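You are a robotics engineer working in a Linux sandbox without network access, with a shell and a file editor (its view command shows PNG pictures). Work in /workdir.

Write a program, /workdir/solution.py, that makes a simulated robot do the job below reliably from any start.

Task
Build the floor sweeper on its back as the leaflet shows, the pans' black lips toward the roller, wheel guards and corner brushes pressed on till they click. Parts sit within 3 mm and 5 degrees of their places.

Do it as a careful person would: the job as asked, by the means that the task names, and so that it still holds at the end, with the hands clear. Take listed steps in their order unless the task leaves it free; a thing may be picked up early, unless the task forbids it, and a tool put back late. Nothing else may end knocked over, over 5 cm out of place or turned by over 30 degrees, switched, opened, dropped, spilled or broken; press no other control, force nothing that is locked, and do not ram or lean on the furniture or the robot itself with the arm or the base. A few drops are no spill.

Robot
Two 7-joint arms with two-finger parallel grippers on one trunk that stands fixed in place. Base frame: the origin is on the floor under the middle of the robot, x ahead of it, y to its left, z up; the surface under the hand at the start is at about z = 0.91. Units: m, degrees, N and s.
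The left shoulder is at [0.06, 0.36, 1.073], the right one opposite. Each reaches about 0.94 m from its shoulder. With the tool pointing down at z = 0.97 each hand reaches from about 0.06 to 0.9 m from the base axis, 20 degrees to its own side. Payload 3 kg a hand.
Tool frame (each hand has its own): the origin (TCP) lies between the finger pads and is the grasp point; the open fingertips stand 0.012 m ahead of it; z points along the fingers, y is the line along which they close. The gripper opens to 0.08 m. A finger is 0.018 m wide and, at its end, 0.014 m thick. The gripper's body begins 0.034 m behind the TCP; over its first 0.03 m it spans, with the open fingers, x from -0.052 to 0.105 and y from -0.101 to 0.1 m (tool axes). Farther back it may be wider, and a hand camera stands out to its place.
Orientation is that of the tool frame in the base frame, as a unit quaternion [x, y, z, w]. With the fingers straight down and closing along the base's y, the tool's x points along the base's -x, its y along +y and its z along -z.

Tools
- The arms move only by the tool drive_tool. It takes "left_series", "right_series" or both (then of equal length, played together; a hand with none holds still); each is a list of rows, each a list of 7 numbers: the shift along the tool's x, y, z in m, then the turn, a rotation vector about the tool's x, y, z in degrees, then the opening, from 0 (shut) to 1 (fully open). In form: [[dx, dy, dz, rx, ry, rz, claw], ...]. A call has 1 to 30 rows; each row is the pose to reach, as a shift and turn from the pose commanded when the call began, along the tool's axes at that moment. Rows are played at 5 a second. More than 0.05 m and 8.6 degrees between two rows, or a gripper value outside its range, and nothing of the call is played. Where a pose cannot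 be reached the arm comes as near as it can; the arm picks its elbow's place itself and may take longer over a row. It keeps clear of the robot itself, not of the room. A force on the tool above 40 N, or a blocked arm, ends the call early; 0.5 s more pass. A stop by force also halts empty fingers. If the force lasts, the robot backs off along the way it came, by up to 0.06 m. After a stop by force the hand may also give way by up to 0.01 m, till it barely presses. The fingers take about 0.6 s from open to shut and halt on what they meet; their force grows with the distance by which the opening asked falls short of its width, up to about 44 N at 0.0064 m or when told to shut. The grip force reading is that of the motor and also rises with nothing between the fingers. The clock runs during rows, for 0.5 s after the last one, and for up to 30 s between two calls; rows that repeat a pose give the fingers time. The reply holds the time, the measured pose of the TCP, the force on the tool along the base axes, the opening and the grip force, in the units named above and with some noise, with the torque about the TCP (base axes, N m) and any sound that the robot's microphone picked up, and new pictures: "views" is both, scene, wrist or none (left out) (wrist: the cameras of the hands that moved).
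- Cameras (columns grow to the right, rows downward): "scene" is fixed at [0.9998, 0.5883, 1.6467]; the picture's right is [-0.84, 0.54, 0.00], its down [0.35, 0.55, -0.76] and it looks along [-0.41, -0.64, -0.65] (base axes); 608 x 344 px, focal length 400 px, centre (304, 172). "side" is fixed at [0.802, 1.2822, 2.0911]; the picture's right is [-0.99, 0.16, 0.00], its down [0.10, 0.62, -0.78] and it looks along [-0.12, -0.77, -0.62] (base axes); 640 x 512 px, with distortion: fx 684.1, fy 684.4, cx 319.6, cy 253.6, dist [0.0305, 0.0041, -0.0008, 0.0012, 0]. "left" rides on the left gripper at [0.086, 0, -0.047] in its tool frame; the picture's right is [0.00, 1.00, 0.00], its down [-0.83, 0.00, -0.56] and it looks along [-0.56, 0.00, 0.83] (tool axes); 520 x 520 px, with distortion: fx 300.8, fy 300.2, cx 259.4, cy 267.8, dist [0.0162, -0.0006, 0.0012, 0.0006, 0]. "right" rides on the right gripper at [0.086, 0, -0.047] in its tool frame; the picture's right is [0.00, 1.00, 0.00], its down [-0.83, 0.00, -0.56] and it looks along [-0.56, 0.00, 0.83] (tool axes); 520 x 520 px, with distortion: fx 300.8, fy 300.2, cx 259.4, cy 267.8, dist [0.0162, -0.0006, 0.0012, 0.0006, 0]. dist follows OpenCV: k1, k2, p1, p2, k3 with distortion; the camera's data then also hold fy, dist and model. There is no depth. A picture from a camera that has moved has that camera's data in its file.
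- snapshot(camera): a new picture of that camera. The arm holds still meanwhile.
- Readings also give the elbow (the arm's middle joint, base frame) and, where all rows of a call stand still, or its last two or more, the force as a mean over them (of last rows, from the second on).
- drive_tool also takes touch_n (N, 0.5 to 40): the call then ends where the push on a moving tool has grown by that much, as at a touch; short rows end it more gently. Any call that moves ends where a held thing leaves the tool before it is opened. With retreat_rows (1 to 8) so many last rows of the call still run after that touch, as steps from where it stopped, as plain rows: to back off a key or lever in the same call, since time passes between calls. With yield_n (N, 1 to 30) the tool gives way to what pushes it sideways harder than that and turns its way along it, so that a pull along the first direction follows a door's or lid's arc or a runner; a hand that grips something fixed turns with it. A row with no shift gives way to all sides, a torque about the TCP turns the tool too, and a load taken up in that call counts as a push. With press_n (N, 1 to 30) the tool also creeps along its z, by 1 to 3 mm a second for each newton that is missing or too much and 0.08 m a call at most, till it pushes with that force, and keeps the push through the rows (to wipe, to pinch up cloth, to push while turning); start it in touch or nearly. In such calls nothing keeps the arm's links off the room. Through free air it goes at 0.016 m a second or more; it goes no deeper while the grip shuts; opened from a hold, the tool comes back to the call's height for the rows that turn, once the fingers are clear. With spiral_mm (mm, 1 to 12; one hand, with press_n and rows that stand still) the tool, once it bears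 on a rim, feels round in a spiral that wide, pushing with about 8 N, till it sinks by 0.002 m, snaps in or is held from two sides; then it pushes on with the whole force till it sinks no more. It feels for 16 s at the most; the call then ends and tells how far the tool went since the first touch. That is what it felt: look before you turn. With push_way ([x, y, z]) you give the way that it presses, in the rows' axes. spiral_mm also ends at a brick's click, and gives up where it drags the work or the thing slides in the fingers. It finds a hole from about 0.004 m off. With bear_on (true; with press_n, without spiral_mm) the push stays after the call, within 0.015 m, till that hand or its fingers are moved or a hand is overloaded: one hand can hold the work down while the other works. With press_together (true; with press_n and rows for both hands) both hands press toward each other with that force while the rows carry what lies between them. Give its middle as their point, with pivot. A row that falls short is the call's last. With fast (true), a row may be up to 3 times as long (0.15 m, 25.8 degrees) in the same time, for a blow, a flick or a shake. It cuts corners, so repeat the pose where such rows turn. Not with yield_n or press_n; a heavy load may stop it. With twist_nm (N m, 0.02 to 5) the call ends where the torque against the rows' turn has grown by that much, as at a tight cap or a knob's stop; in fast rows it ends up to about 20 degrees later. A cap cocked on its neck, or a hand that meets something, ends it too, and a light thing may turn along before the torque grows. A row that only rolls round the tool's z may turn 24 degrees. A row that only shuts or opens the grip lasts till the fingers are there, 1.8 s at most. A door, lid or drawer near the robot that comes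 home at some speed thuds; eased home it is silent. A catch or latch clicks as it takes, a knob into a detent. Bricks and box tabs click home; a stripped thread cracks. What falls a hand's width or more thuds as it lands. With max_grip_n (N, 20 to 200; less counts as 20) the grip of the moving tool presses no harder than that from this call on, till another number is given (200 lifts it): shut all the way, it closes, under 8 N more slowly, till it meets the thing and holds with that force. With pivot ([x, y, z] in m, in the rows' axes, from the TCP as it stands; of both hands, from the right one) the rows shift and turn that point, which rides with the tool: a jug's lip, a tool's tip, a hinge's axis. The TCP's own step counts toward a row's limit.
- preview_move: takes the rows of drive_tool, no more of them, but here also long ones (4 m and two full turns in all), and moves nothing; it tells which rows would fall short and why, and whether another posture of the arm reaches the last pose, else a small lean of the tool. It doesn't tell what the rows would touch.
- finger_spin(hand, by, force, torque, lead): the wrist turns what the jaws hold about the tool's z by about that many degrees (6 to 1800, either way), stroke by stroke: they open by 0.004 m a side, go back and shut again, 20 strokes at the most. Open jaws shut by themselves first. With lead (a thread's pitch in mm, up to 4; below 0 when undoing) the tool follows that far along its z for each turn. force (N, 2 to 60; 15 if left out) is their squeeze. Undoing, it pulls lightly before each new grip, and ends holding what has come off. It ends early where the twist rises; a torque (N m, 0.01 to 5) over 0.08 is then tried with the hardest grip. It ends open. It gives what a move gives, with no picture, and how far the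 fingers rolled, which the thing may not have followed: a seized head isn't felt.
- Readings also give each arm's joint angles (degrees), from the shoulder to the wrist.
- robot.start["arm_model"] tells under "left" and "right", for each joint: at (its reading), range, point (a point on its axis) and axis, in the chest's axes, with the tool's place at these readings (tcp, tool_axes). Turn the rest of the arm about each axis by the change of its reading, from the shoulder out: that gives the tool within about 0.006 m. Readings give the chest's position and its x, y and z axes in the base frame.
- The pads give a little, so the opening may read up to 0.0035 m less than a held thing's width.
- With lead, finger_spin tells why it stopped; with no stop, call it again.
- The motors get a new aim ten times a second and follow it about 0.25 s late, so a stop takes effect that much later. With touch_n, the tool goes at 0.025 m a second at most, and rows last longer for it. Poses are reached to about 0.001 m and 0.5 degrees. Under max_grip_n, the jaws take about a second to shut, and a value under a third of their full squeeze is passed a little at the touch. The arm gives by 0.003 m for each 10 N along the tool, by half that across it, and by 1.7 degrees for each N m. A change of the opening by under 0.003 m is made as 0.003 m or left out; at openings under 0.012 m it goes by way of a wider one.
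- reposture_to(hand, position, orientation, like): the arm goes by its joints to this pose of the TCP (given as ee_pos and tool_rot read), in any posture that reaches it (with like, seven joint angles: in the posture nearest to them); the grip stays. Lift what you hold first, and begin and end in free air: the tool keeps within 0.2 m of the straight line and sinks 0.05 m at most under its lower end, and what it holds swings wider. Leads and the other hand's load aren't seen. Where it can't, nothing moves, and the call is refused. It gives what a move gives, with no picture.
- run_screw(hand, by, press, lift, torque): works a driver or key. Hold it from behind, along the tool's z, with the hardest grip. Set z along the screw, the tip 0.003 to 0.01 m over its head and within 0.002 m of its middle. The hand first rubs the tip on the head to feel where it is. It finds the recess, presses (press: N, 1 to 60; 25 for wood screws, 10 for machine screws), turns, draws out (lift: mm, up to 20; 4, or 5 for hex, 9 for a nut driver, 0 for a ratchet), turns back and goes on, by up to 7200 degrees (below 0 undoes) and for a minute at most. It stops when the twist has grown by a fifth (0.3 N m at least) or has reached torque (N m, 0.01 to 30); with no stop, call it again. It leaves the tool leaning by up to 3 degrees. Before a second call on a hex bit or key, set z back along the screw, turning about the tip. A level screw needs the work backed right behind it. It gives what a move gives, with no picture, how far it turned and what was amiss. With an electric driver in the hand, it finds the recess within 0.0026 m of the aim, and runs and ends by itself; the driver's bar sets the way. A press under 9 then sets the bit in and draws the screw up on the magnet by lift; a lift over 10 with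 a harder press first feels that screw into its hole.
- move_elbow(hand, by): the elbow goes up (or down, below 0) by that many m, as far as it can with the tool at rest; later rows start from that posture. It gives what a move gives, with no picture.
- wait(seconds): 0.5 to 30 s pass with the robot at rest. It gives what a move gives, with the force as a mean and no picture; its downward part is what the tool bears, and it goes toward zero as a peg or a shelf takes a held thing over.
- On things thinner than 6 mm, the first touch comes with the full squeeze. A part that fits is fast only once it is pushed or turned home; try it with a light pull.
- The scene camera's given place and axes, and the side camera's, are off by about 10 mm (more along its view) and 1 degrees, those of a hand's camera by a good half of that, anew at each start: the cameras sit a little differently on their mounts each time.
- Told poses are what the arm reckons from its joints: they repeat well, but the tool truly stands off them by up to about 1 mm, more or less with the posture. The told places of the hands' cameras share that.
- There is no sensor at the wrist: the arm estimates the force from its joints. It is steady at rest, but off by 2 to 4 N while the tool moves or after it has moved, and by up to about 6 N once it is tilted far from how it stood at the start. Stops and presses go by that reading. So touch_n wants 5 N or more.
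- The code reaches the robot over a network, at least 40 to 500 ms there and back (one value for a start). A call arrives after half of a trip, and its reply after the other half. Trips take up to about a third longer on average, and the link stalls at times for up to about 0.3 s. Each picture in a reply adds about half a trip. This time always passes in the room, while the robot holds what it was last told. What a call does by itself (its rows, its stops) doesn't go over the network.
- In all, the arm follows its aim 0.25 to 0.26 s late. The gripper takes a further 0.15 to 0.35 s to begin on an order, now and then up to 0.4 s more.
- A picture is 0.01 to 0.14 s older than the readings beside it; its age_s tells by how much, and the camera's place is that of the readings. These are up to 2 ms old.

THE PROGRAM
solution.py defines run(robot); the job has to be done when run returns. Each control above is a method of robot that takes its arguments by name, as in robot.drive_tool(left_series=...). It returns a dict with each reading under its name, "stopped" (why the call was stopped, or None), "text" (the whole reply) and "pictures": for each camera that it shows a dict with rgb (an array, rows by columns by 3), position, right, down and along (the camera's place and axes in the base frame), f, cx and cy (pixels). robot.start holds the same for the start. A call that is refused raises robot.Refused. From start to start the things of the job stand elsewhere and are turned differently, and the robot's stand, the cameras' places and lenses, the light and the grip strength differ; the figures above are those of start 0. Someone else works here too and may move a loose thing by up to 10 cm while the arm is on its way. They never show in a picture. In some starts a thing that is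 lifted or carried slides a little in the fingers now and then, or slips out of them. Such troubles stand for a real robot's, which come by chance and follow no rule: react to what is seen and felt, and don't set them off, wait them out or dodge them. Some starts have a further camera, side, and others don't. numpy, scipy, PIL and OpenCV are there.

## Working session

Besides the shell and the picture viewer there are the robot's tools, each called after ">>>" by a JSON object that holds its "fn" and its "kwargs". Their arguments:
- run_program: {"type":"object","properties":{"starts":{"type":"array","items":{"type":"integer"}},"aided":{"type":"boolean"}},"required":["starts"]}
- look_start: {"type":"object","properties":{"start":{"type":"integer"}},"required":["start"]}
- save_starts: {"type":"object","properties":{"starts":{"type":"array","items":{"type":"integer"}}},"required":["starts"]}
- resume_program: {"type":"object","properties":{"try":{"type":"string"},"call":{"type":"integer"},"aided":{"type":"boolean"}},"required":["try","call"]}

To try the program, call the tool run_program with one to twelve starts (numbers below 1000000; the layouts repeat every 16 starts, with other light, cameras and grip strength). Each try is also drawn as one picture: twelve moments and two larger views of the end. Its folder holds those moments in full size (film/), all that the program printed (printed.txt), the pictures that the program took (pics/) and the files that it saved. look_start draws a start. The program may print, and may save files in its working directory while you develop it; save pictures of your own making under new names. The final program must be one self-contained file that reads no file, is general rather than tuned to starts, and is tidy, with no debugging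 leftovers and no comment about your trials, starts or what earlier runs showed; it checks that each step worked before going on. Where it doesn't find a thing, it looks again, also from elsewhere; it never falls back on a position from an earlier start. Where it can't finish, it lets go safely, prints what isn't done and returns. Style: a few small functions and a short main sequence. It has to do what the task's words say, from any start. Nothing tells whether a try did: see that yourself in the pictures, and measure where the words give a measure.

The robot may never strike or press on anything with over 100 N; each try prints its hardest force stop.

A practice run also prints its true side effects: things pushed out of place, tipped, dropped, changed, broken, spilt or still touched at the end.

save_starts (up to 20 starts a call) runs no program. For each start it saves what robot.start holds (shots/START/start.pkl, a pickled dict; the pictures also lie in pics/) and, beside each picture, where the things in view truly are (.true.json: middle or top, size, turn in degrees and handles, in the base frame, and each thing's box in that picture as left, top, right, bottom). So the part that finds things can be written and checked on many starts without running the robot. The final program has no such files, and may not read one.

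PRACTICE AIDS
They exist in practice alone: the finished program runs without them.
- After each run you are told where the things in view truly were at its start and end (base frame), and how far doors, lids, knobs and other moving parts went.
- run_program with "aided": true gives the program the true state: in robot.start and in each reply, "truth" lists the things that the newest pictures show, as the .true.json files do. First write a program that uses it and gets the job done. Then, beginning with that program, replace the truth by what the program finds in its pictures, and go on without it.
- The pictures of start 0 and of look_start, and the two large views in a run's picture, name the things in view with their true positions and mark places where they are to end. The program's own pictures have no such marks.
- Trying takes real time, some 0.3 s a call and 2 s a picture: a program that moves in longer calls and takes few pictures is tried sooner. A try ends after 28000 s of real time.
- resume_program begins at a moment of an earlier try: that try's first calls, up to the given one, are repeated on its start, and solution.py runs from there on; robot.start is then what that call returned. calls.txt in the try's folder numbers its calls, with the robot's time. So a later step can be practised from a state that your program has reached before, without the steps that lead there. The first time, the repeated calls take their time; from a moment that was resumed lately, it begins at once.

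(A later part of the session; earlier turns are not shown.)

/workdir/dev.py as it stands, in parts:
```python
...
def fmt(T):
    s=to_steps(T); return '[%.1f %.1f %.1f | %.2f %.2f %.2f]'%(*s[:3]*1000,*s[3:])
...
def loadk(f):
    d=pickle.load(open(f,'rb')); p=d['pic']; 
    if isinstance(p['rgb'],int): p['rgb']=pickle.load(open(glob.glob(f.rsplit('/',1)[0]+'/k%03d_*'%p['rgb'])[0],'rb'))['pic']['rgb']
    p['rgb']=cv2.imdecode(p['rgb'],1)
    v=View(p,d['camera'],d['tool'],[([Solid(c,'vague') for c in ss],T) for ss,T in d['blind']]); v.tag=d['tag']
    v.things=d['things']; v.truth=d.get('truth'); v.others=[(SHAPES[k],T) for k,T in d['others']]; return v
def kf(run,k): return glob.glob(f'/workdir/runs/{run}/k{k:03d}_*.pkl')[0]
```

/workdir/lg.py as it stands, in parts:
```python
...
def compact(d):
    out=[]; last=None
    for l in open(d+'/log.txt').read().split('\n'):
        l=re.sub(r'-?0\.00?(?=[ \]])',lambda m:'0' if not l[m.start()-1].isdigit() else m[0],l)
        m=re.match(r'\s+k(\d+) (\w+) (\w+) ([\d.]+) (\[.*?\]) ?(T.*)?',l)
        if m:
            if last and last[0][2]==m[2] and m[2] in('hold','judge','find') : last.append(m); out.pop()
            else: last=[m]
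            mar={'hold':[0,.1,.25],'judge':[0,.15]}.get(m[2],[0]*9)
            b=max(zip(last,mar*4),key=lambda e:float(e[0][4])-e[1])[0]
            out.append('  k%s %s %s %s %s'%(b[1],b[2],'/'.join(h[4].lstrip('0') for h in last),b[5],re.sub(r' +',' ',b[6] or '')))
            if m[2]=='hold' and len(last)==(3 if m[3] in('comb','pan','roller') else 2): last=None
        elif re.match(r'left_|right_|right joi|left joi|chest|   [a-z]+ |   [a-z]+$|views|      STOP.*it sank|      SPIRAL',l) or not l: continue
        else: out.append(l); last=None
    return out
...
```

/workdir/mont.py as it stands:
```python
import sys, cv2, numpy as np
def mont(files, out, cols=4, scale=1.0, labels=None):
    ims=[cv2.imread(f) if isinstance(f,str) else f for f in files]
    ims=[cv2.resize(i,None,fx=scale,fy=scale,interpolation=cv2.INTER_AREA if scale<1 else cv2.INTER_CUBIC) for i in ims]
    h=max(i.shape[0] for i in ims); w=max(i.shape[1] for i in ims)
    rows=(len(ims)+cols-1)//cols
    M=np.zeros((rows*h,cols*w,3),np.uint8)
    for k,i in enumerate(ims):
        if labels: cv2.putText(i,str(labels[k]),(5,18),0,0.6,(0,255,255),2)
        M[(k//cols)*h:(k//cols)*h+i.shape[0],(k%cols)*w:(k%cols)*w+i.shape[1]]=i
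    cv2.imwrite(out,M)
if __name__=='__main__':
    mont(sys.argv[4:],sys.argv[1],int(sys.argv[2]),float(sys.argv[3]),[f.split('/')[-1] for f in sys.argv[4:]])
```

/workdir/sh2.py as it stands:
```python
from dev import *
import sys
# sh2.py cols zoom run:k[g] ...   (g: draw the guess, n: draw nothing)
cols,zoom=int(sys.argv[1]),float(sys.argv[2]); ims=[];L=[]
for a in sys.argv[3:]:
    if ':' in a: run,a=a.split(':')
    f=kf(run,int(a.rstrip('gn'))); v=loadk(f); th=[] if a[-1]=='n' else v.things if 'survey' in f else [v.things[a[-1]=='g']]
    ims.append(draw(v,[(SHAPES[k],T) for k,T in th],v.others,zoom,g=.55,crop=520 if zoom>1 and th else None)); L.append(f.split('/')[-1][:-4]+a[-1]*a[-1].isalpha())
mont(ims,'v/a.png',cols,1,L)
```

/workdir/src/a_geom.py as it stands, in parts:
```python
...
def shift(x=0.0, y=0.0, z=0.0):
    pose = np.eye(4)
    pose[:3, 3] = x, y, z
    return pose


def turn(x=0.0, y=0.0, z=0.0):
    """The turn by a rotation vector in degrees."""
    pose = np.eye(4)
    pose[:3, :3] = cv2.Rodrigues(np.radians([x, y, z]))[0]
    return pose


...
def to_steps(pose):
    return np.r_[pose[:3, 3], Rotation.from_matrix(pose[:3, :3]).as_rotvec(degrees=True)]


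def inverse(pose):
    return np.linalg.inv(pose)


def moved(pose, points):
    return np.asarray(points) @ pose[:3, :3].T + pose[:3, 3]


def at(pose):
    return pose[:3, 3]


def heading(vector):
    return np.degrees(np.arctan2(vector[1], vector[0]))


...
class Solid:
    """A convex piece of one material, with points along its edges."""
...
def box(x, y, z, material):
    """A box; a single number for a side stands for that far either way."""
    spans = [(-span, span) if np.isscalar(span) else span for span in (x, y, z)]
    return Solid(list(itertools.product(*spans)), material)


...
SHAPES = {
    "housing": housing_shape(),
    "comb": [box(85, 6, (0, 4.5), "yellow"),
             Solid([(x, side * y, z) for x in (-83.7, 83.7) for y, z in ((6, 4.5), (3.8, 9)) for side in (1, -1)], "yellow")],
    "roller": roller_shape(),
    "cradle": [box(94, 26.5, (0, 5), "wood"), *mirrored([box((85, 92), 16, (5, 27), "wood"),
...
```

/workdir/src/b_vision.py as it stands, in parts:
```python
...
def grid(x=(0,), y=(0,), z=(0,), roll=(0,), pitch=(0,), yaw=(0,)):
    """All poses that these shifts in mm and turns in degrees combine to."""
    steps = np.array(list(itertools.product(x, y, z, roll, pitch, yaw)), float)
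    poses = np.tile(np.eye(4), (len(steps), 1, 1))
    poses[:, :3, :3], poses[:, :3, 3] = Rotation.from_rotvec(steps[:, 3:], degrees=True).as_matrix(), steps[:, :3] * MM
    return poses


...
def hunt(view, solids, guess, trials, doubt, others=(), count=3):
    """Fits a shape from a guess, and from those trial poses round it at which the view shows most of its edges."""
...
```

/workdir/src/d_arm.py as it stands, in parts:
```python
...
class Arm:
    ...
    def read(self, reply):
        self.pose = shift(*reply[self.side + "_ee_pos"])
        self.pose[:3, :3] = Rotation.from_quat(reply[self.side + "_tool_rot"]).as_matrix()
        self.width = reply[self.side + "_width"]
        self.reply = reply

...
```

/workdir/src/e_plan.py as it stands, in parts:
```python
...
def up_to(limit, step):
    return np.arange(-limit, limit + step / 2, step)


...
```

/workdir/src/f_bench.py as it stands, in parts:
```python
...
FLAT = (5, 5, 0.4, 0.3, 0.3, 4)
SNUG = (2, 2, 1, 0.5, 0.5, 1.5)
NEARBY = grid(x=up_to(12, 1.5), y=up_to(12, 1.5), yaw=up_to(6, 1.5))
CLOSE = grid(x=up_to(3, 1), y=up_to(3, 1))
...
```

View /workdir/v/a.png

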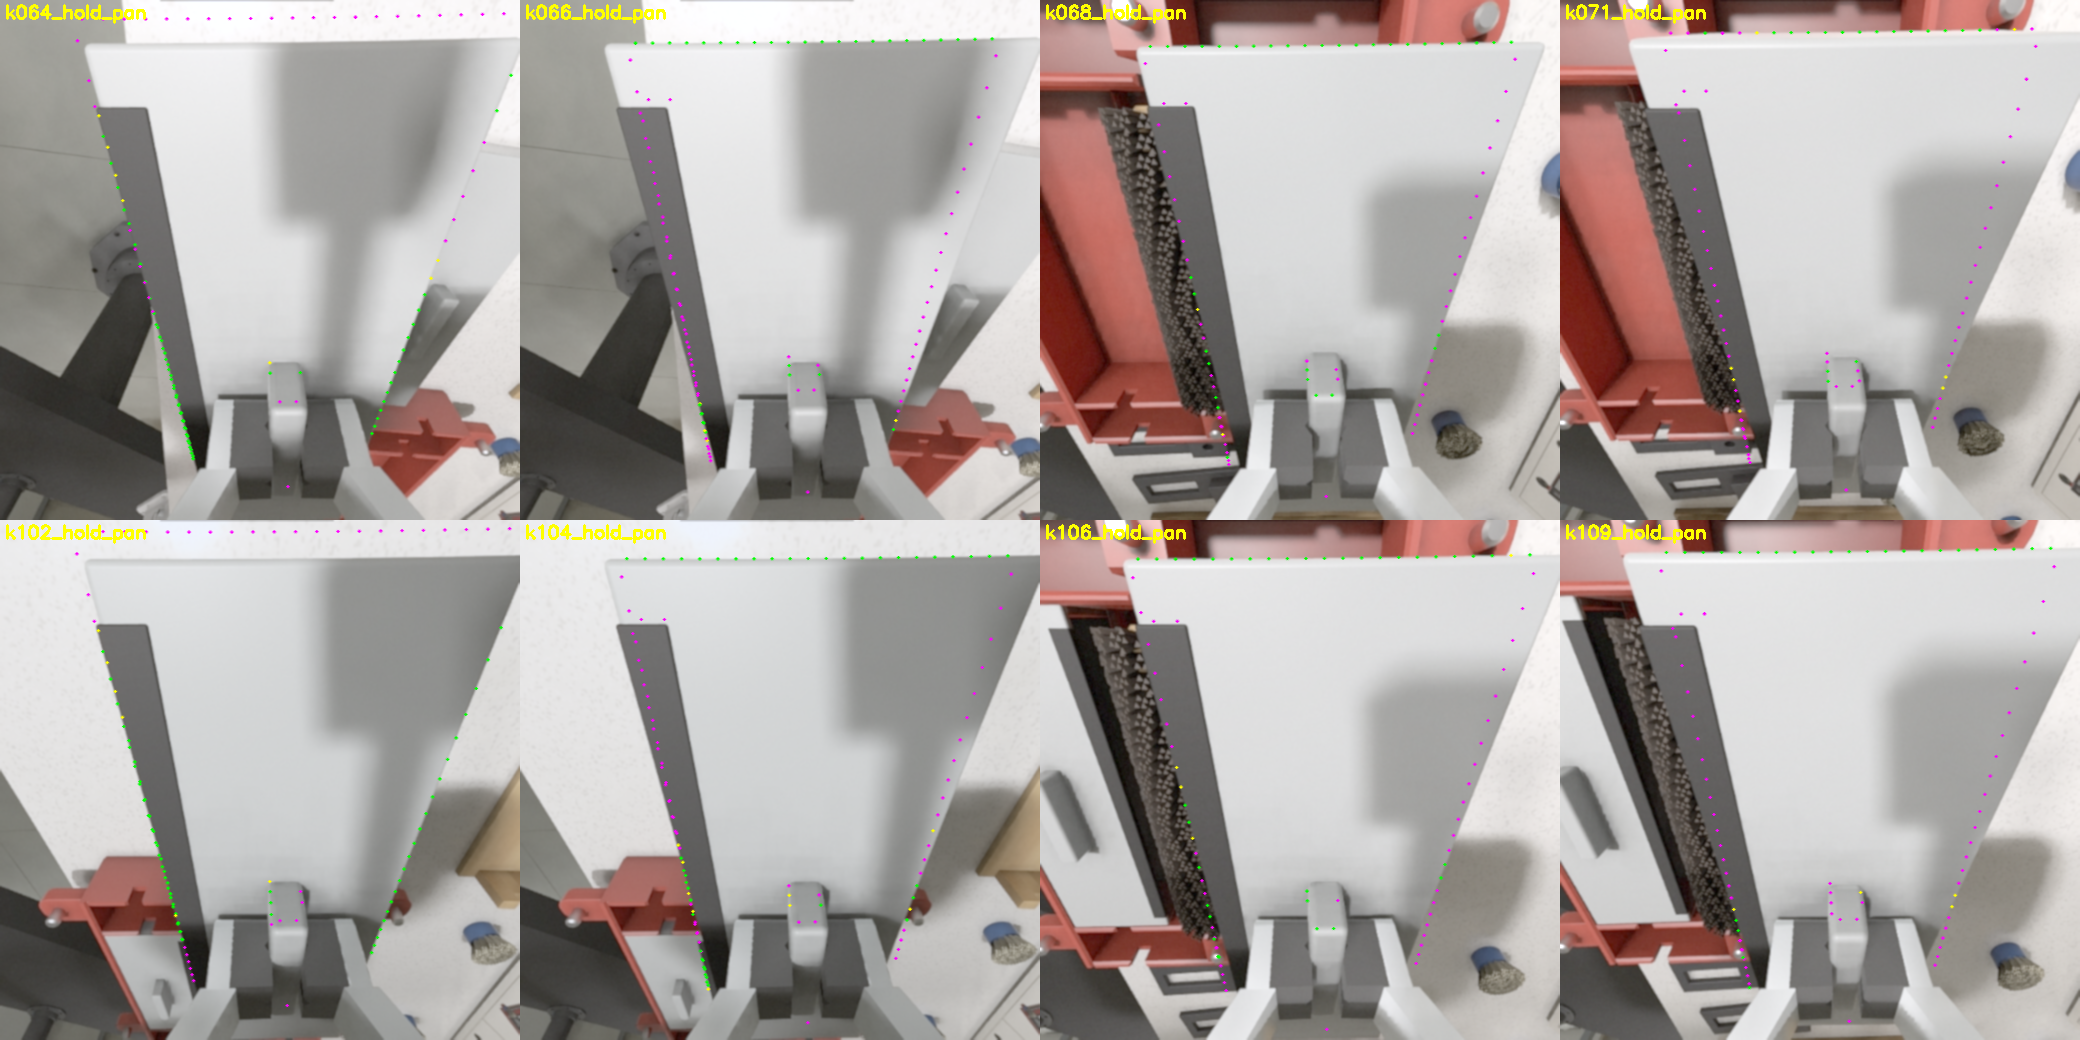

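```bash
cd /workdir; export OMP_NUM_THREADS=1; cat > t33.py <<'E'
from dev import *
import sys,dev; dev.note=lambda *a:None
ALL=grid(x=up_to(10,1),y=(-1,0,1),z=range(-16,10,1),pitch=range(-12,13))
for k in map(int,sys.argv[2:]):
    v=loadk(kf(sys.argv[1],k)); kind,guess=v.things[1]; t=time.time()
    level=shift(*at(v.tool))@turn(z=heading(v.tool[:3,1])-90)
    f=hunt(v,SHAPES[kind],guess,level@ALL@inverse(level)@guess,(2,.7,2,.2,2,.4),v.others)
    tr=[t for t in v.truth if t['name'].endswith(kind)]; mid=moved(f.pose,(0,0,.024)); tr=min(tr,key=lambda t:np.linalg.norm(t['centre']-mid))
    print(k,'%.2f'%f.score,'tool-level',fmt(inverse(level)@f.pose@inverse(guess)@level),'own',fmt(inverse(guess)@f.pose),'truth tilt',tr['tilt'],(np.subtract(tr['centre'],mid)@f.pose[:3,:3]*1000).round(),'%.0fs'%(time.time()-t))
E
python3 t33.py 020_start67 64 102 90 127 129; grep -B1 -A0 SLID runs/01[89]*/log.txt runs/020*/log.txt | grep SLID | sed 's/runs.//; s/.log.txt//' | awk '{print}' | head -120
```

```text
64 0.87 tool-level [2.4 0.5 0.0 | -0.03 0.07 0.25] own [2.3 0.5 0.0 | -0.03 0.07 0.25] truth tilt 0 [ 0. -1.  0.] 3s
102 0.89 tool-level [2.6 0.4 0.0 | -0.01 0.14 -0.03] own [2.5 0.4 0.0 | -0.01 0.14 -0.03] truth tilt 0 [-0. -1.  1.] 3s
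90 0.89 tool-level [0.8 -0.1 0.2 | 0.03 0.43 -0.01] own [-0.1 0.1 0.2 | -0.03 -0.43 -0.01] truth tilt 0 [-0. -1.  0.] 3s
018_start33:SLID [1.3 -0.4 3.3 | -0.00 -0.84 0.02]
018_start34:SLID [-0.1 -0.3 -1.7 | 0.00 -0.01 -0.37]
018_start34:SLID [0.0 0.2 2.9 | 0.00 -0.02 -0.00]
018_start36:SLID [-0.5 0.8 -2.2 | -0.00 0.00 -0.07]
018_start36:SLID [0.1 1.5 -9.0 | 0.00 -0.00 -0.02]
018_start36:SLID [-0.3 1.1 -6.1 | -0.00 -0.00 0.04]
018_start37:SLID [0.1 0.7 1.7 | -0.00 0.02 -0.10]
018_start37:SLID [0.2 -0.1 1.6 | -0.01 0.06 -0.11]
018_start37:SLID [0.1 0.5 -4.2 | -0.00 -0.00 0.03]
018_start37:SLID [-0.6 -0.8 -2.6 | -0.06 -0.01 0.24]
018_start40:SLID [-1.1 -0.3 4.3 | -0.00 4.50 0.64]
018_start40:SLID [-0.2 -0.3 -2.4 | 0.00 0.00 -0.04]
018_start41:SLID [0.6 -0.4 2.0 | 0.01 -1.89 -0.25]
018_start41:SLID [-0.1 1.6 -2.9 | -0.01 -0.01 0.00]
018_start42:SLID [0.8 -0.8 3.1 | 0.01 -2.30 -0.30]
018_start46:SLID [0.0 0.0 2.2 | 0.00 1.05 0.17]
018_start46:SLID [0.3 -0.1 -3.8 | -0.00 0.00 -0.04]
018_start46:SLID [-0.1 0.1 -5.0 | -0.00 -0.00 0.04]
018_start46:SLID [-0.1 0.3 -2.8 | -0.00 -0.00 0.03]
018_start47:SLID [0.0 0.6 2.3 | -0.01 0.08 -0.05]
018_start47:SLID [-0.2 0.0 -5.8 | -0.02 0.00 -0.01]
019_start48:SLID [0.1 -0.8 6.8 | 0.01 0.00 -0.00]
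019_start52:SLID [-0.0 -0.5 -3.3 | 0.00 0.00 0.00]
019_start52:SLID [0.0 0.0 -5.2 | -0.00 0.00 0.01]
019_start52:SLID [0.1 -0.3 -3.9 | -0.01 0.00 -0.05]
019_start54:SLID [-0.5 -0.0 3.8 | 0.07 0.00 0.23]
019_start55:SLID [0.3 0.8 -5.5 | 0.01 0.00 0.01]
019_start56:SLID [-2.8 -1.8 -0.2 | 0.02 3.72 -0.02]
019_start56:SLID [-3.4 -1.8 -0.1 | 0.02 4.30 0.01]
019_start56:SLID [-1.0 0.4 -3.6 | 0.01 -0.23 -0.03]
019_start59:SLID [-2.6 0.4 0.3 | -0.01 3.94 0.31]
019_start60:SLID [-1.1 -0.7 3.3 | 0.00 1.57 0.10]
019_start61:SLID [0.6 0.8 -3.7 | 0.01 -0.11 0.15]
019_start61:SLID [-0.1 -1.4 -8.7 | -0.00 -0.00 0.03]
020_start64:SLID [-0.6 0.1 2.2 | 0.00 -0.02 0.09]
020_start64:SLID [0.0 -1.6 1.6 | 0.01 -0.01 0.31]
020_start66:SLID [-0.1 -0.9 -2.5 | -0.00 -0.00 -0.00]
020_start67:SLID [-0.0 -0.7 1.7 | -0.01 0.03 0.14]
020_start67:SLID [5.1 0.4 -0.7 | -0.02 -5.81 0.17]
020_start67:SLID [-0.7 -1.8 -6.7 | 0.02 -0.02 0.26]
020_start67:SLID [5.3 0.3 2.1 | -0.00 -5.50 -0.02]
020_start67:SLID [0.0 1.1 9.0 | 0.01 0.00 0.09]
020_start67:SLID [-0.3 -1.2 -2.1 | 0.01 0.06 0.09]
020_start67:SLID [0.1 -0.6 2.4 | -0.01 0.02 0.00]
020_start69:SLID [-0.3 -1.2 -1.9 | 0.01 -0.01 0.00]
020_start71:SLID [-0.1 -0.6 2.7 | -0.00 0.01 -0.18]
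020_start71:SLID [-0.1 1.9 -1.1 | 0.04 -0.01 0.00]
020_start74:SLID [-0.6 0.7 -2.6 | 0.02 -0.07 0.05]
020_start74:SLID [0.2 0.9 -2.9 | 0.01 -0.00 -0.01]
020_start74:SLID [0.3 -1.0 -6.5 | 0.00 0.00 0.04]
020_start74:SLID [-0.2 1.0 -4.3 | -0.00 -0.00 0.05]
020_start74:SLID [1.0 0.4 3.5 | -0.01 -0.00 -0.00]
020_start74:SLID [0.4 0.8 9.0 | 0.00 0.00 -0.00]
020_start74:SLID [-0.8 0.9 10.8 | -0.01 0.00 -0.00]
020_start74:SLID [-0.6 -0.9 11.7 | 0.00 -0.02 0.00]
020_start75:SLID [4.4 0.1 0.9 | -0.00 -4.51 0.03]
020_start75:SLID [0.4 -0.5 3.4 | -0.03 0.06 0.08]
020_start76:SLID [-0.0 0.5 -3.3 | -0.01 -0.00 0.07]
020_start77:SLID [0.3 -1.0 -3.7 | 0.00 -0.21 0.08]
020_start77:SLID [-3.7 0.9 -13.0 | 0.00 -0.00 -0.09]
020_start77:SLID [-1.3 1.2 -3.1 | -0.00 -0.02 -0.00]Traceback (most recent call last):
  File "/workdir/t33.py", line 8, in <module>
    tr=[t for t in v.truth if t['name'].endswith(kind)]; mid=moved(f.pose,(0,0,.024)); tr=min(tr,key=lambda t:np.linalg.norm(t['centre']-mid))
                                                                                          ~~~^^^^^^^^^^^^^^^^^^^^^^^^^^^^^^^^^^^^^^^^^^^^^^^^^
ValueError: min() iterable argument is empty
```

```bash
cd /workdir; export OMP_NUM_THREADS=1; cat > t33.py <<'E'
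from dev import *
import sys,dev,re; dev.note=lambda *a:None
ALL=grid(x=up_to(6,1),y=(-1,0,1),z=range(-14,8,1),pitch=range(-8,9))
kind=sys.argv[1]
for d in sorted(glob.glob('runs/01[89]*')+glob.glob('runs/020*')):
    L=open(d+'/log.txt').read().split('\n')
    for i,l in enumerate(L):
        if l.startswith('gripped '+kind) and re.match(r'\s+k\d+ hold',L[i+1]):
            k=int(re.match(r'\s+k(\d+)',L[i+1])[1]); v=loadk(kf(d[5:],k)); _,guess=v.things[1]
            old=[x.split()[3] for x in L[i+1:i+4] if ' hold ' in x]; sl=[x for x in L[i+1:i+5] if x.startswith('SLID')]
            level=shift(*at(v.tool))@turn(z=heading(v.tool[:3,1])-90)
            f=hunt(v,SHAPES[kind],guess,level@ALL@inverse(level)@guess,(2,.7,2,.2,2,.4),v.others)
            tr=[t for t in v.truth if t['name'].endswith(kind)]; mid=moved(f.pose,(0,0,.024 if kind=='pan' else .0045)); tr=min(tr,key=lambda t:np.linalg.norm(t['centre']-mid)) if tr else None
            s=to_steps(inverse(level)@f.pose@inverse(guess)@level)
            print(d[5:],k,'/'.join(old),'-> %.2f x%.1f y%.1f z%.1f p%.1f'%(f.score,*s[:3]*1000,s[4]),tr and ('T',tr['tilt'],(np.subtract(tr['centre'],mid)@f.pose[:3,:3]*1000).round().astype(int).tolist()),*sl,flush=True)
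E
(timeout 550 python3 t33.py comb > /tmp/o1.txt 2>&1 &) ; timeout 550 python3 t33.py pan > /tmp/o2.txt 2>&1; cat /tmp/o2.txt /tmp/o1.txt | sed 's/_start/s/'
```

```text
018s33 47 0.70/0.68/0.70 -> 0.69 x-1.7 y0.2 z-0.1 p-0.3 ('T', 0, [-1, 0, 0])
018s33 58 0.77/0.44/0.76 -> 0.79 x-2.3 y0.8 z-0.1 p-0.5 ('T', 0, [2, 0, 1])
018s34 49 0.80/0.80/0.81 -> 0.81 x-0.1 y-1.2 z-0.4 p-0.2 ('T', 0, [1, -1, 1])
018s34 60 0.94/0.94/0.94 -> 0.94 x0.5 y-0.5 z-0.8 p-0.0 ('T', 0, [0, 0, 1])
018s36 38 0.77/0.77/0.75 -> 0.76 x0.3 y0.9 z0.2 p-0.4 ('T', 0, [1, -1, 0])
018s36 49 0.90/0.90/0.90 -> 0.90 x-0.6 y1.4 z-0.5 p0.0 ('T', 0, [1, 0, 1])
018s37 62 0.96/0.96/0.96 -> 0.96 x0.1 y-0.8 z0.0 p0.1 ('T', 0, [0, -1, 1])
018s37 73 0.93/0.93/0.94 -> 0.94 x1.0 y-0.1 z-0.5 p-0.2 ('T', 1, [0, 0, 0])
018s38 39 0.89/0.89/0.89 -> 0.89 x-0.1 y-0.1 z-0.3 p-0.1 ('T', 0, [0, -1, 1])
018s38 50 0.66/0.69/0.78 -> 0.76 x1.4 y-0.5 z-0.3 p0.2 ('T', 0, [-1, -1, 0])
018s40 42 0.94/0.93/0.94 -> 0.93 x1.1 y0.2 z0.3 p0.2 ('T', 0, [1, 0, 0])
018s40 53 0.89/0.89/0.89 -> 0.89 x0.7 y0.7 z-0.1 p0.2 ('T', 0, [1, 1, 0])
018s41 41 0.95/0.64/0.64 -> 0.95 x-2.0 y-0.3 z-0.1 p0.1 ('T', 0, [-1, 1, 0])
018s41 58 0.90/0.91/0.90 -> 0.90 x0.2 y0.4 z0.2 p-0.0 ('T', 0, [-1, 1, 1])
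018s42 48 0.76/0.76/0.76 -> 0.76 x-0.6 y0.8 z-0.1 p-0.0 ('T', 0, [-1, 2, 0])
018s42 59 0.84/0.80/0.80 -> 0.81 x-0.3 y0.3 z-0.3 p1.0 ('T', 0, [0, 0, 1])
018s46 53 0.88/0.43/0.84 -> 0.89 x1.1 y-0.3 z0.0 p0.2 ('T', 0, [0, 0, 0])
018s46 64 0.87/0.89/0.89 -> 0.89 x0.5 y0.4 z-0.3 p-0.1 ('T', 0, [0, 0, 1])
018s46 73 0.76/0.77/0.77 -> 0.77 x0.0 y0.4 z0.6 p0.0 ('T', 0, [1, 1, 1])
018s47 57 0.78/0.78/0.78 -> 0.78 x-0.8 y0.9 z0.3 p-0.2 ('T', 0, [0, 1, 0])
018s47 68 0.79/0.61/0.79 -> 0.79 x-1.0 y0.2 z0.4 p-0.1 ('T', 0, [0, 1, 0])
019s48 75 0.91/0.92/0.92 -> 0.92 x0.1 y-0.3 z-0.1 p-0.2 ('T', 1, [-1, 0, 0])
019s48 97 0.75/0.76/0.75 -> 0.74 x-0.0 y0.8 z1.4 p-0.5 ('T', 3, [-1, 0, 0])
019s51 54 0.82/0.82/0.81 -> 0.81 x0.3 y0.3 z-0.4 p-0.2 ('T', 0, [0, 0, 0])
019s51 65 0.79/0.79/0.80 -> 0.80 x-0.8 y0.8 z-0.7 p-0.4 ('T', 0, [0, 0, 1])
019s52 58 0.91/0.89/0.88 -> 0.88 x0.2 y-0.2 z0.4 p-0.4 ('T', 0, [-1, 0, 0])
019s52 69 0.88/0.37/0.58 -> 0.88 x2.3 y0.2 z0.3 p0.3 ('T', 0, [-1, 0, 1])
019s54 64 0.86/0.86/0.87 -> 0.87 x-0.6 y1.2 z0.2 p0.1 ('T', 0, [-1, 2, 1])
019s54 76 0.89/0.89/0.92 -> 0.92 x-0.4 y0.7 z0.6 p0.4 ('T', 0, [0, 1, 0])
019s55 69 0.92/0.93/0.93 -> 0.93 x0.5 y-1.3 z-0.4 p0.1 ('T', 0, [-1, -1, 1])
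019s55 80 0.90/0.49/0.89 -> 0.88 x0.9 y-0.4 z-0.1 p-0.1 ('T', 0, [-1, -1, 0])
019s56 103 0.79/0.79/0.79 -> 0.80 x-0.1 y-1.1 z-0.1 p0.7 ('T', 0, [-1, 0, 1])
019s56 124 0.87/0.87/0.87 -> 0.87 x-0.3 y-1.0 z-0.0 p0.3 ('T', 0, [-1, -1, 1])
019s56 145 0.78/0.71/0.82 -> 0.82 x0.1 y-0.2 z-0.4 p-0.6 ('T', 0, [-1, 1, 1])
019s56 156 0.69/0.92/0.92 -> 0.92 x1.2 y-0.4 z-3.8 p0.4 ('T', 0, [-1, 0, 1]) SLID [-1.0 0.4 -3.6 | 0.01 -0.23 -0.03]
019s57 57 0.86/0.88/0.88 -> 0.90 x0.6 y1.1 z-0.4 p0.1 ('T', 1, [1, 1, 0])
019s57 79 0.94/0.92/0.92 -> 0.92 x0.4 y0.9 z-0.4 p0.2 ('T', 1, [0, 1, 1])
019s57 106 0.88/0.90/0.87 -> 0.89 x-0.5 y1.6 z-0.2 p-0.2 ('T', 0, [0, 1, 1])
019s59 98 0.84/0.84/0.85 -> 0.85 x0.5 y0.5 z0.2 p0.1 ('T', 0, [0, 1, 1])
019s59 120 0.79/0.79/0.80 -> 0.81 x0.1 y0.7 z0.2 p-0.2 ('T', 1, [0, 0, 0])
019s59 160 0.91/0.91/0.91 -> 0.91 x-0.0 y1.2 z-0.2 p0.0 ('T', 0, [1, 2, 2])
019s60 51 0.93/0.93/0.93 -> 0.93 x-1.0 y-0.2 z0.1 p-0.2 ('T', 0, [1, 0, 0])
019s60 62 0.83/0.83/0.83 -> 0.83 x-0.9 y-0.7 z0.2 p0.1 ('T', 0, [0, 0, 1])
019s61 98 0.84/0.57/0.61 -> 0.84 x1.4 y1.2 z0.0 p0.1 ('T', 0, [2, 1, 1])
019s61 107 0.83/0.84/0.80 -> 0.85 x1.3 y1.1 z-1.4 p0.3 ('T', 0, [1, 0, 1])
019s61 132 0.76/0.77/0.76 -> 0.76 x0.6 y1.0 z0.5 p-0.3 ('T', 0, [1, 1, 0])
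019s61 153 0.73/0.80/0.83 -> 0.90 x-1.3 y1.8 z-1.2 p-0.5 ('T', 0, [2, 1, 0])
019s61 157 0.85/0.63/0.67 -> 0.87 x-1.5 y1.8 z-0.4 p-0.2 ('T', 0, [2, 2, 0])
019s61 166 0.64/0.68/0.81 -> 0.83 x-1.2 y1.7 z-0.9 p-0.2 ('T', 0, [1, 2, 1])
020s64 49 0.64/0.70/0.73 -> 0.71 x-0.2 y-0.0 z1.0 p-0.1 ('T', 1, [0, 1, -1])
020s64 60 0.17/0.84/0.84 -> 0.84 x0.8 y1.8 z1.4 p0.0 ('T', 4, [0, 0, 0]) SLID [0.0 -1.6 1.6 | 0.01 -0.01 0.31]
020s65 72 0.72/0.72/0.71 -> 0.72 x1.2 y1.1 z-0.1 p-0.1 ('T', 0, [2, 0, 1])
020s65 83 0.83/0.83/0.83 -> 0.83 x0.7 y1.6 z-0.1 p-0.0 ('T', 0, [-1, 0, 1])
020s66 46 0.76/0.76/0.78 -> 0.78 x-0.2 y-0.6 z0.2 p0.2 ('T', 0, [-1, 0, 1])
020s66 57 0.89/0.89/0.89 -> 0.90 x0.3 y-0.3 z0.1 p-0.2 ('T', 0, [-1, 0, 0])
020s67 64 0.07/0.24/0.41 -> 0.87 x2.4 y0.5 z0.0 p0.1 ('T', 0, [0, -1, 0]) SLID [5.1 0.4 -0.7 | -0.02 -5.81 0.17]
020s67 91 0.22/0.68/0.63 -> 0.69 x0.7 y1.5 z-6.0 p-0.3 ('T', 4, [1, -2, -1]) SLID [-0.7 -1.8 -6.7 | 0.02 -0.02 0.26]
020s67 102 0.07/0.22/0.54 -> 0.89 x2.6 y0.4 z0.0 p0.1 ('T', 0, [0, -1, 1]) SLID [5.3 0.3 2.1 | -0.00 -5.50 -0.02]
020s67 129 0.92/0.94/0.94 -> 0.94 x0.3 y1.2 z0.4 p-0.1 ('T', 0, [0, 0, 1])
020s69 148 0.84/0.84/0.85 -> 0.84 x-1.2 y-0.7 z-0.1 p0.2 ('T', 0, [0, 1, 2])
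020s69 175 0.81/0.82/0.80 -> 0.80 x-1.3 y-0.7 z0.4 p-0.3 ('T', 0, [0, 0, 1])
020s69 186 0.64/0.63/0.62 -> 0.62 x0.4 y0.1 z0.2 p0.2 ('T', 0, [0, 0, 1])
020s71 70 0.59/0.57/0.58 -> 0.76 x1.7 y0.3 z2.1 p-2.4 ('T', 0, [0, -1, -1])
020s71 93 0.80/0.49/0.59 -> 0.76 x1.6 y0.3 z0.9 p-0.4 ('T', 0, [1, -1, -1])
020s74 48 0.77/0.81/0.80 -> 0.80 x-0.2 y1.3 z-0.6 p0.2 ('T', 0, [0, 1, 1])
020s74 59 0.81/0.84/0.87 -> 0.86 x-0.5 y0.8 z-0.6 p0.3 ('T', 1, [0, 1, 1])
020s75 70 0.86/0.87/0.87 -> 0.87 x0.6 y0.3 z-0.1 p-0.1 ('T', 0, [0, -2, 0])
020s75 85 0.12/0.22/0.48 -> 0.93 x2.2 y-0.3 z0.3 p0.0 ('T', 0, [0, -2, 0]) SLID [4.4 0.1 0.9 | -0.00 -4.51 0.03]
020s75 96 0.93/0.93/0.94 -> 0.94 x1.1 y0.4 z0.0 p-0.1 ('T', 0, [0, -1, 1])
020s76 66 0.88/0.90/0.90 -> 0.88 x-0.4 y-0.3 z-0.0 p-0.2 ('T', 0, [0, 1, 1])
020s76 77 0.89/0.89/0.89 -> 0.89 x-0.4 y-0.9 z0.0 p0.0 ('T', 0, [-1, 0, 1])
020s77 59 0.83/0.83/0.84 -> 0.83 x0.9 y0.6 z-0.1 p0.3 ('T', 1, [0, 0, 1])
020s77 96 0.74/0.76/0.76 -> 0.78 x1.4 y0.5 z-0.2 p0.5 ('T', 32, [0, 1, 0])
020s77 107 0.91/0.91/0.91 -> 0.91 x-0.2 y1.0 z-0.3 p0.2 ('T', 0, [1, 1, 1])
018s33 27 0.83/0.68/0.96 -> 0.96 x-1.3 y0.4 z0.6 p0.5 ('T', 1, [1, -1, -1])
018s34 26 0.68/0.90/0.94 -> 0.94 x-1.4 y-0.2 z0.4 p0.4 ('T', 0, [1, 1, 0])
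018s36 21 0.97/0.97/0.97 -> 0.97 x-0.3 y0.9 z0.8 p0.2 ('T', 0, [1, 0, -1])
018s37 34 0.19/0.81/0.76 -> 0.72 x-6.1 y0.6 z4.4 p-0.1 ('T', 10, [-5, 0, -3]) SLID [0.1 0.7 1.7 | -0.00 0.02 -0.10]
018s37 42 0.60/0.94/0.89 -> 0.93 x0.3 y-0.2 z2.2 p0.7 ('T', 0, [0, -1, -2]) SLID [0.2 -0.1 1.6 | -0.01 0.06 -0.11]
018s38 22 0.18/0.89/0.89 -> 0.86 x-0.9 y-0.7 z2.1 p0.2 ('T', 0, [-3, 1, -2])
018s40 25 0.14/0.63/0.83 -> 0.87 x2.8 y-0.5 z3.1 p1.8 ('T', 0, [0, 1, -3]) SLID [-1.1 -0.3 4.3 | -0.00 4.50 0.64]
018s41 24 0.16/0.67/0.89 -> 0.90 x-4.2 y0.1 z1.8 p1.4 ('T', 0, [0, 0, -2]) SLID [0.6 -0.4 2.0 | 0.01 -1.89 -0.25]
018s42 26 0.74/0.88/0.91 -> 0.92 x-0.6 y0.5 z0.1 p0.3 ('T', 1, [1, 0, -1])
018s46 33 0.53/0.29/0.89 -> 0.89 x-4.3 y-0.2 z2.9 p0.2 ('T', 179, [4, -1, -3]) SLID [0.0 0.0 2.2 | 0.00 1.05 0.17]
018s47 26 0.81/0.81/0.84 -> 0.90 x-1.4 y0.5 z1.3 p-0.2 ('T', 2, [0, -1, -1])
018s47 34 0.38/0.49/0.50 -> 0.68 x5.8 y0.7 z2.3 p0.7 ('T', 0, [-7, 0, -3]) SLID [0.0 0.6 2.3 | -0.01 0.08 -0.05]
019s48 32 0.20/0.83/0.80 -> 0.85 x-0.7 y-1.3 z1.5 p-0.2 ('T', 10, [2, 0, 0])
019s48 40 0.59/0.84/0.90 -> 0.90 x0.6 y-0.9 z2.4 p0.7 ('T', 0, [1, 0, -2])
019s51 26 0.95/0.95/0.95 -> 0.95 x-0.5 y0.5 z0.2 p-0.1 ('T', 0, [-1, 1, -1])
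019s52 21 0.88/0.95/0.91 -> 0.95 x-0.5 y0.0 z1.8 p0.4 ('T', 0, [0, -1, -1])
019s54 28 0.72/0.89/0.90 -> 0.90 x-0.3 y0.5 z1.2 p-0.1 ('T', 9, [0, -2, -1])
019s55 26 0.64/0.19/0.81 -> 0.83 x0.4 y-0.9 z1.1 p1.5 ('T', 0, [1, 1, -3])
019s56 25 0.93/0.93/0.94 -> 0.94 x-0.9 y-0.8 z1.4 p-0.0 ('T', 8, [-1, -1, -1])
019s57 24 0.66/0.67/0.74 -> 0.75 x-0.7 y0.9 z2.9 p2.4 ('T', 0, [-1, -1, -4])
019s57 33 0.15/0.67/0.69 -> 0.78 x-1.3 y1.9 z2.1 p0.7 ('T', 0, [1, 1, -2])
019s59 27 0.16/0.75/0.87 -> 0.85 x0.9 y0.8 z1.4 p1.1 ('T', 0, [1, 0, -2])
019s60 27 0.57/0.56/0.81 -> 0.88 x-0.9 y-0.6 z2.1 p0.6 ('T', 3, [-1, 0, -1])
019s61 27 0.30/0.30/0.52 -> 0.56 x6.4 y1.3 z7.8 p3.0 ('T', 1, [-7, 2, -5])
020s64 24 0.96/0.96/0.96 -> 0.97 x-6.2 y0.2 z3.0 p0.8 ('T', 0, [7, -2, -2])
020s64 32 0.81/0.93/0.91 -> 0.91 x0.9 y-0.1 z2.4 p0.8 ('T', 0, [0, 0, -4]) SLID [-0.6 0.1 2.2 | 0.00 -0.02 0.09]
020s65 27 0.64/0.68/0.67 -> 0.67 x0.2 y1.3 z1.5 p0.5 ('T', 0, [-3, 0, -2])
020s66 25 0.81/0.73/0.96 -> 0.96 x0.5 y1.4 z-1.7 p-1.0 ('T', 1, [-2, -1, 2])
020s67 27 0.17/0.77/0.90 -> 0.90 x-0.6 y0.9 z2.5 p0.8 ('T', 0, [-3, 1, -4]) SLID [-0.0 -0.7 1.7 | -0.01 0.03 0.14]
020s67 42 0.91/0.90/0.90 -> 0.92 x-1.2 y0.7 z0.8 p-0.3 ('T', 15, [3, 0, -5])
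020s71 26 0.18/0.68/0.83 -> 0.84 x-0.4 y0.4 z1.8 p-2.1 ('T', 4, [-2, 0, -2]) SLID [-0.1 -0.6 2.7 | -0.00 0.01 -0.18]
020s71 41 0.48/0.75/0.77 -> 0.79 x6.3 y0.8 z-1.1 p0.2 ('T', 1, [6, 1, 1])
020s74 26 0.78/0.78/0.87 -> 0.87 x-1.4 y0.8 z1.3 p1.2 ('T', 0, [1, 1, -2])
020s75 27 0.17/0.89/0.89 -> 0.84 x-1.1 y-0.4 z2.3 p0.7 ('T', 3, [-2, 2, -2])
020s76 21 0.84/0.91/0.92 -> 0.93 x-0.1 y-0.2 z1.8 p1.0 ('T', 2, [-1, -1, -1])
020s76 36 0.42/0.67/0.69 -> 0.66 x-2.5 y1.0 z4.9 p2.1 ('T', 0, [1, 0, -4])
020s77 27 0.32/0.69/0.50 -> 0.53 x-6.0 y0.4 z3.1 p-0.1 ('T', 1, [5, 2, -3])
020s77 42 0.57/0.61/0.62 -> 0.57 x-1.3 y0.5 z-0.5 p-0.5 ('T', 17, [0, 1, 0])
```

```bash
cd /workdir; export OMP_NUM_THREADS=1; python3 sh2.py 4 1 020_start67:27g 019_start57:33g 020_start75:27g 018_start38:22g 020_start77:27g 019_start61:27g 018_start40:25g 020_start76:36g
```

```text
(no output)
```

View /workdir/v/a.png

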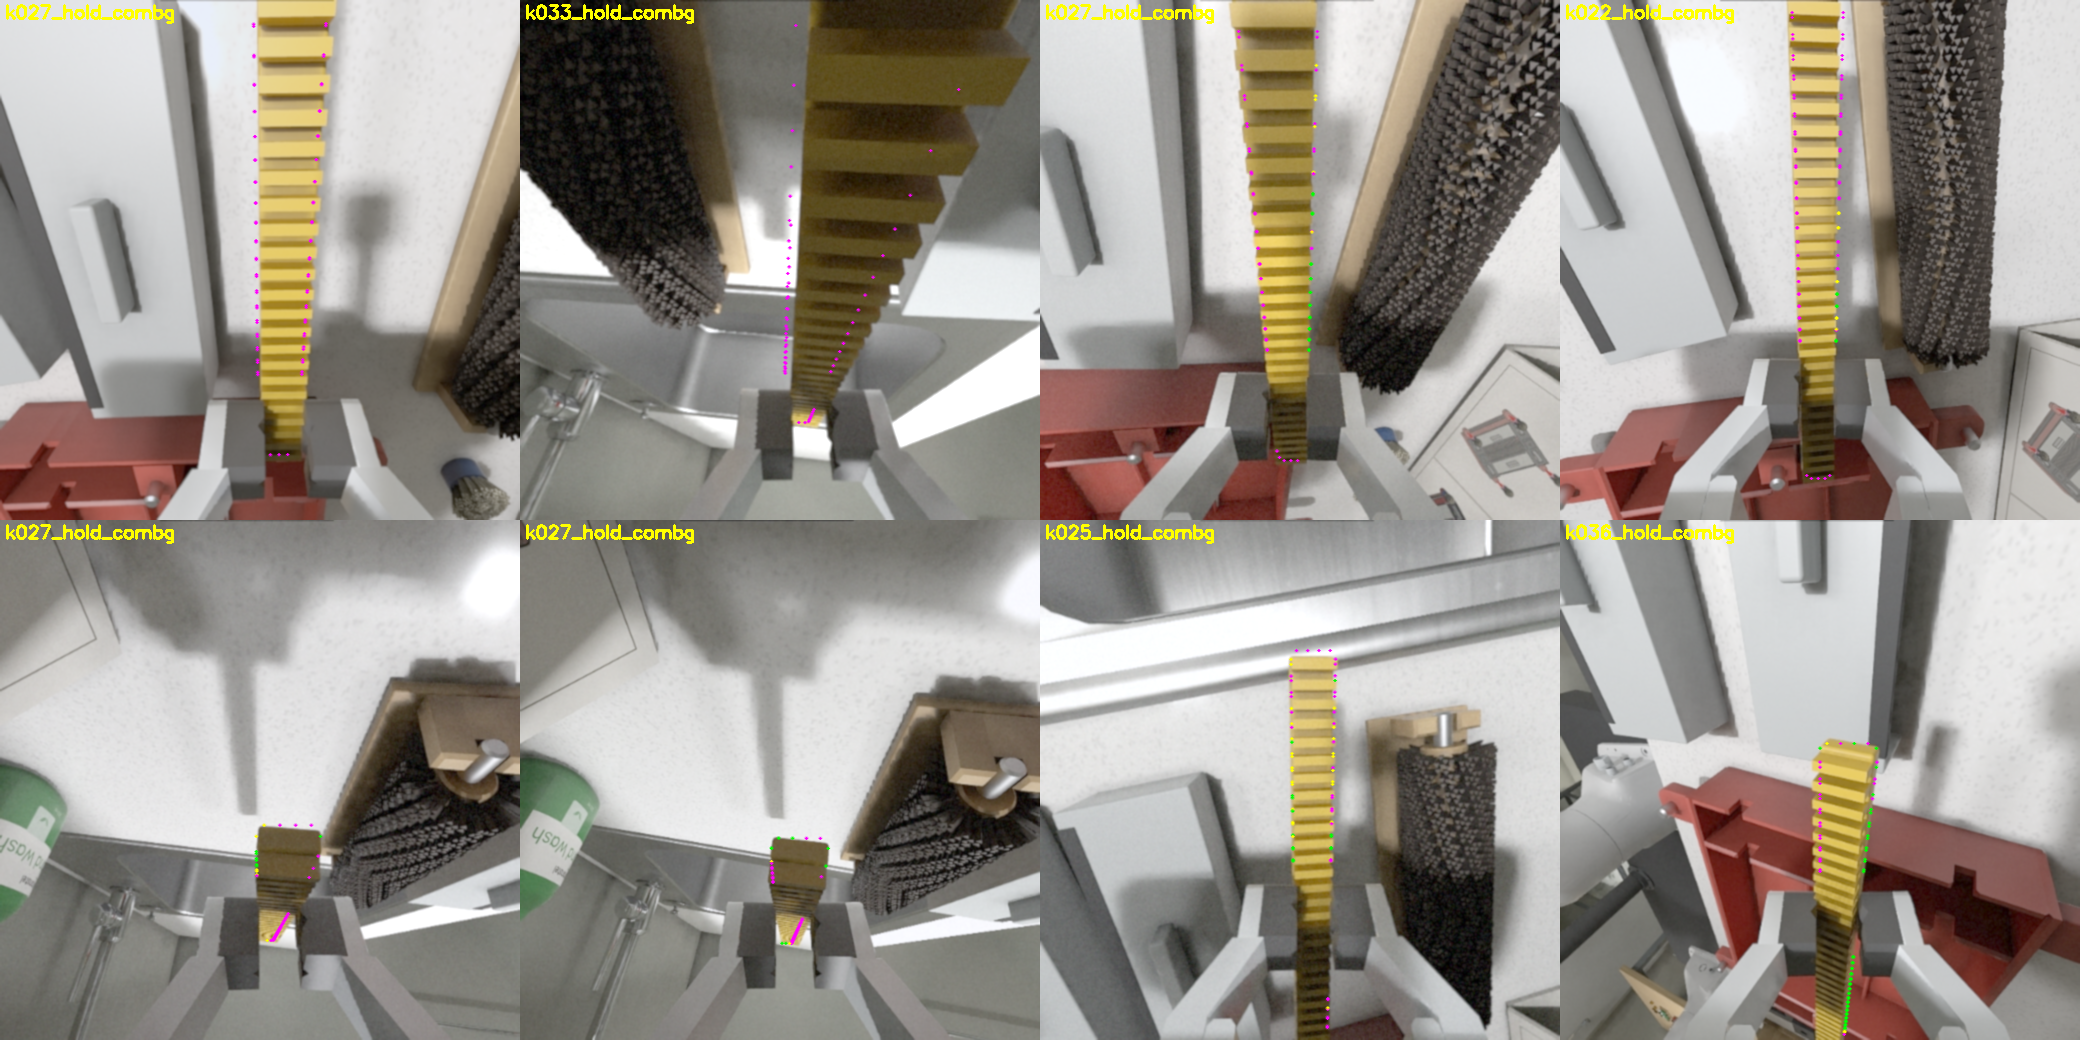

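```bash
cd /workdir; export OMP_NUM_THREADS=1; cat > t34.py <<'E'
from dev import *
import sys,dev,re; dev.note=lambda *a:None
ALL=grid(x=up_to(2,1),y=up_to(1.5,.5),z=range(-4,5,1))
V={'hold':[],'locate':[],'judge':[]}
for d in sorted(glob.glob('runs/01[89]*')+glob.glob('runs/020*')):
    L=open(d+'/log.txt').read().split('\n')
    for i,l in enumerate(L):
        if l.startswith('gripped comb') and re.match(r'\s+k\d+ hold',L[i+1]):
            k=int(re.match(r'\s+k(\d+)',L[i+1])[1]); V['hold'].append(loadk(kf(d[5:],k)))
            k=[int(re.match(r'\s+k(\d+)',x)[1]) for x in L[:i] if ' locate comb' in x][-1]; V['locate'].append(loadk(kf(d[5:],k)))
            k=[int(re.match(r'\s+k(\d+)',x)[1]) for x in L[i:] if ' judge comb' in x][:1]; V['judge']+=[loadk(kf(d[5:],j)) for j in k]
            break
for w in map(float,sys.argv[1:]):
    sh=[box(85,6,(0,4.5),'yellow'),Solid([(x,s*y,z) for x in (-83.7,83.7) for y,z in ((min(6,w+1),4.5),(w,9)) for s in (1,-1)],'yellow')]
    R=[]
    for v in V['hold']:
        g=v.things[1][1]; level=shift(*at(v.tool))@turn(z=heading(v.tool[:3,1])-90)
        f=hunt(v,sh,g,level@ALL@inverse(level)@g,(1,.7,2,.2,.2,.4),v.others); R.append((f.score,(at(f.pose)-at(g))[2]*1000))
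    R=np.array(R); print(w,'hold score %.2f min %.2f  z mean %.1f sd %.1f'%(R[:,0].mean(),R[:,0].min(),R[:,1].mean(),R[:,1].std()),R[:,1].round().astype(int))
    for key,doubt,tr in(('locate',FLAT,NEARBY),('judge',SNUG,CLOSE)):
        R=[]
        for v in V[key]:
            g=v.things[1][1]; f=hunt(v,sh,g,g@tr,doubt,v.others); mid=moved(f.pose,(0,0,.0045)); t=[t for t in v.truth if t['name'].endswith('comb')]
            if t: R.append((f.score,*(np.subtract(t[0]['centre'],mid)@f.pose[:3,:3]*1000)))
        R=np.array(R); print('  ',key,'score %.2f min %.2f'%(R[:,0].mean(),R[:,0].min()),'rms',np.sqrt((R[:,1:]**2).mean(0)).round(2),'z',R[:,3].mean().round(1),flush=True)
E
(timeout 550 python3 t34.py 3.8 4.5 > /tmp/o1.txt 2>&1 &) ; timeout 550 python3 t34.py 5 5.5 > /tmp/o2.txt 2>&1; sleep 5; cat /tmp/o1.txt /tmp/o2.txt
```

```text
3.8 hold score 0.78 min 0.19  z mean 1.2 sd 0.9 [1 0 0 3 1 0 0 1 3 2 3 0 1 1 2 2 0 0 1 1 0 2 2 2 2 1 1 0 2]
   locate score 0.87 min 0.74 rms [1.03 0.93 0.57] z -0.5
   judge score 0.83 min 0.52 rms [1.33 0.87 1.16] z -0.9
4.5 hold score 0.78 min 0.19  z mean 1.4 sd 1.0 [2 0 0 2 1 2 0 1 3 2 3 0 4 2 2 2 1 0 1 1 0 2 0 2 2 0 2 2 2]
   locate score 0.90 min 0.77 rms [1.02 0.94 0.6 ] z -0.6
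   judge score 0.73 min 0.49 rms [1.69 0.85 1.34] z -1.0
5.0 hold score 0.79 min 0.19  z mean 1.5 sd 1.4 [ 1 -1  0  2  3  5 -2  1  3  0  1  0  1  1  3  2  1  3  3  1  0  2  1  4
  3  1  2  3  1]
   locate score 0.95 min 0.81 rms [0.98 0.94 0.61] z -0.6
   judge score 0.87 min 0.55 rms [1.55 0.83 1.68] z -1.4
5.5 hold score 0.82 min 0.13  z mean 1.1 sd 1.0 [ 1  0  0  2  2  2  0  1  3  1  1  0  1  1  1  1  0  1  2  3  0  2 -1  2
  3  1  1  0  1]
   locate score 0.95 min 0.81 rms [0.99 0.93 0.58] z -0.5
   judge score 0.90 min 0.65 rms [1.68 0.82 1.62] z -1.3
```

```bash
cd /workdir; export OMP_NUM_THREADS=1; (timeout 550 python3 t34.py 5.75 > /tmp/o1.txt 2>&1 &) ; timeout 550 python3 t34.py 5.99 > /tmp/o2.txt 2>&1; sleep 5; cat /tmp/o1.txt /tmp/o2.txt; python3 sh2.py 4 1 020_start69:28n 29n 36 37
```

```text
5.75 hold score 0.87 min 0.52  z mean 0.4 sd 1.3 [ 0 -3  0  1  1  1  0 -1  1  0 -1  0 -1  0  0 -3  1  1  1  1  0  0  2  3
  3  0  1  0  1]
   locate score 0.94 min 0.81 rms [1.06 0.91 0.51] z -0.5
   judge score 0.91 min 0.51 rms [1.21 0.79 1.14] z -0.8
5.99 hold score 0.79 min 0.20  z mean -0.3 sd 1.6 [-2 -4 -1  1 -4  0 -1 -1 -1  2  0  1  1  1 -1 -3  0  0  1  1  0 -2  1 -1
  4 -1 -1 -1  1]
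   locate score 0.93 min 0.81 rms [1.09 0.9  0.48] z -0.4
   judge score 0.90 min 0.43 rms [1.27 0.82 0.9 ] z -0.6
```

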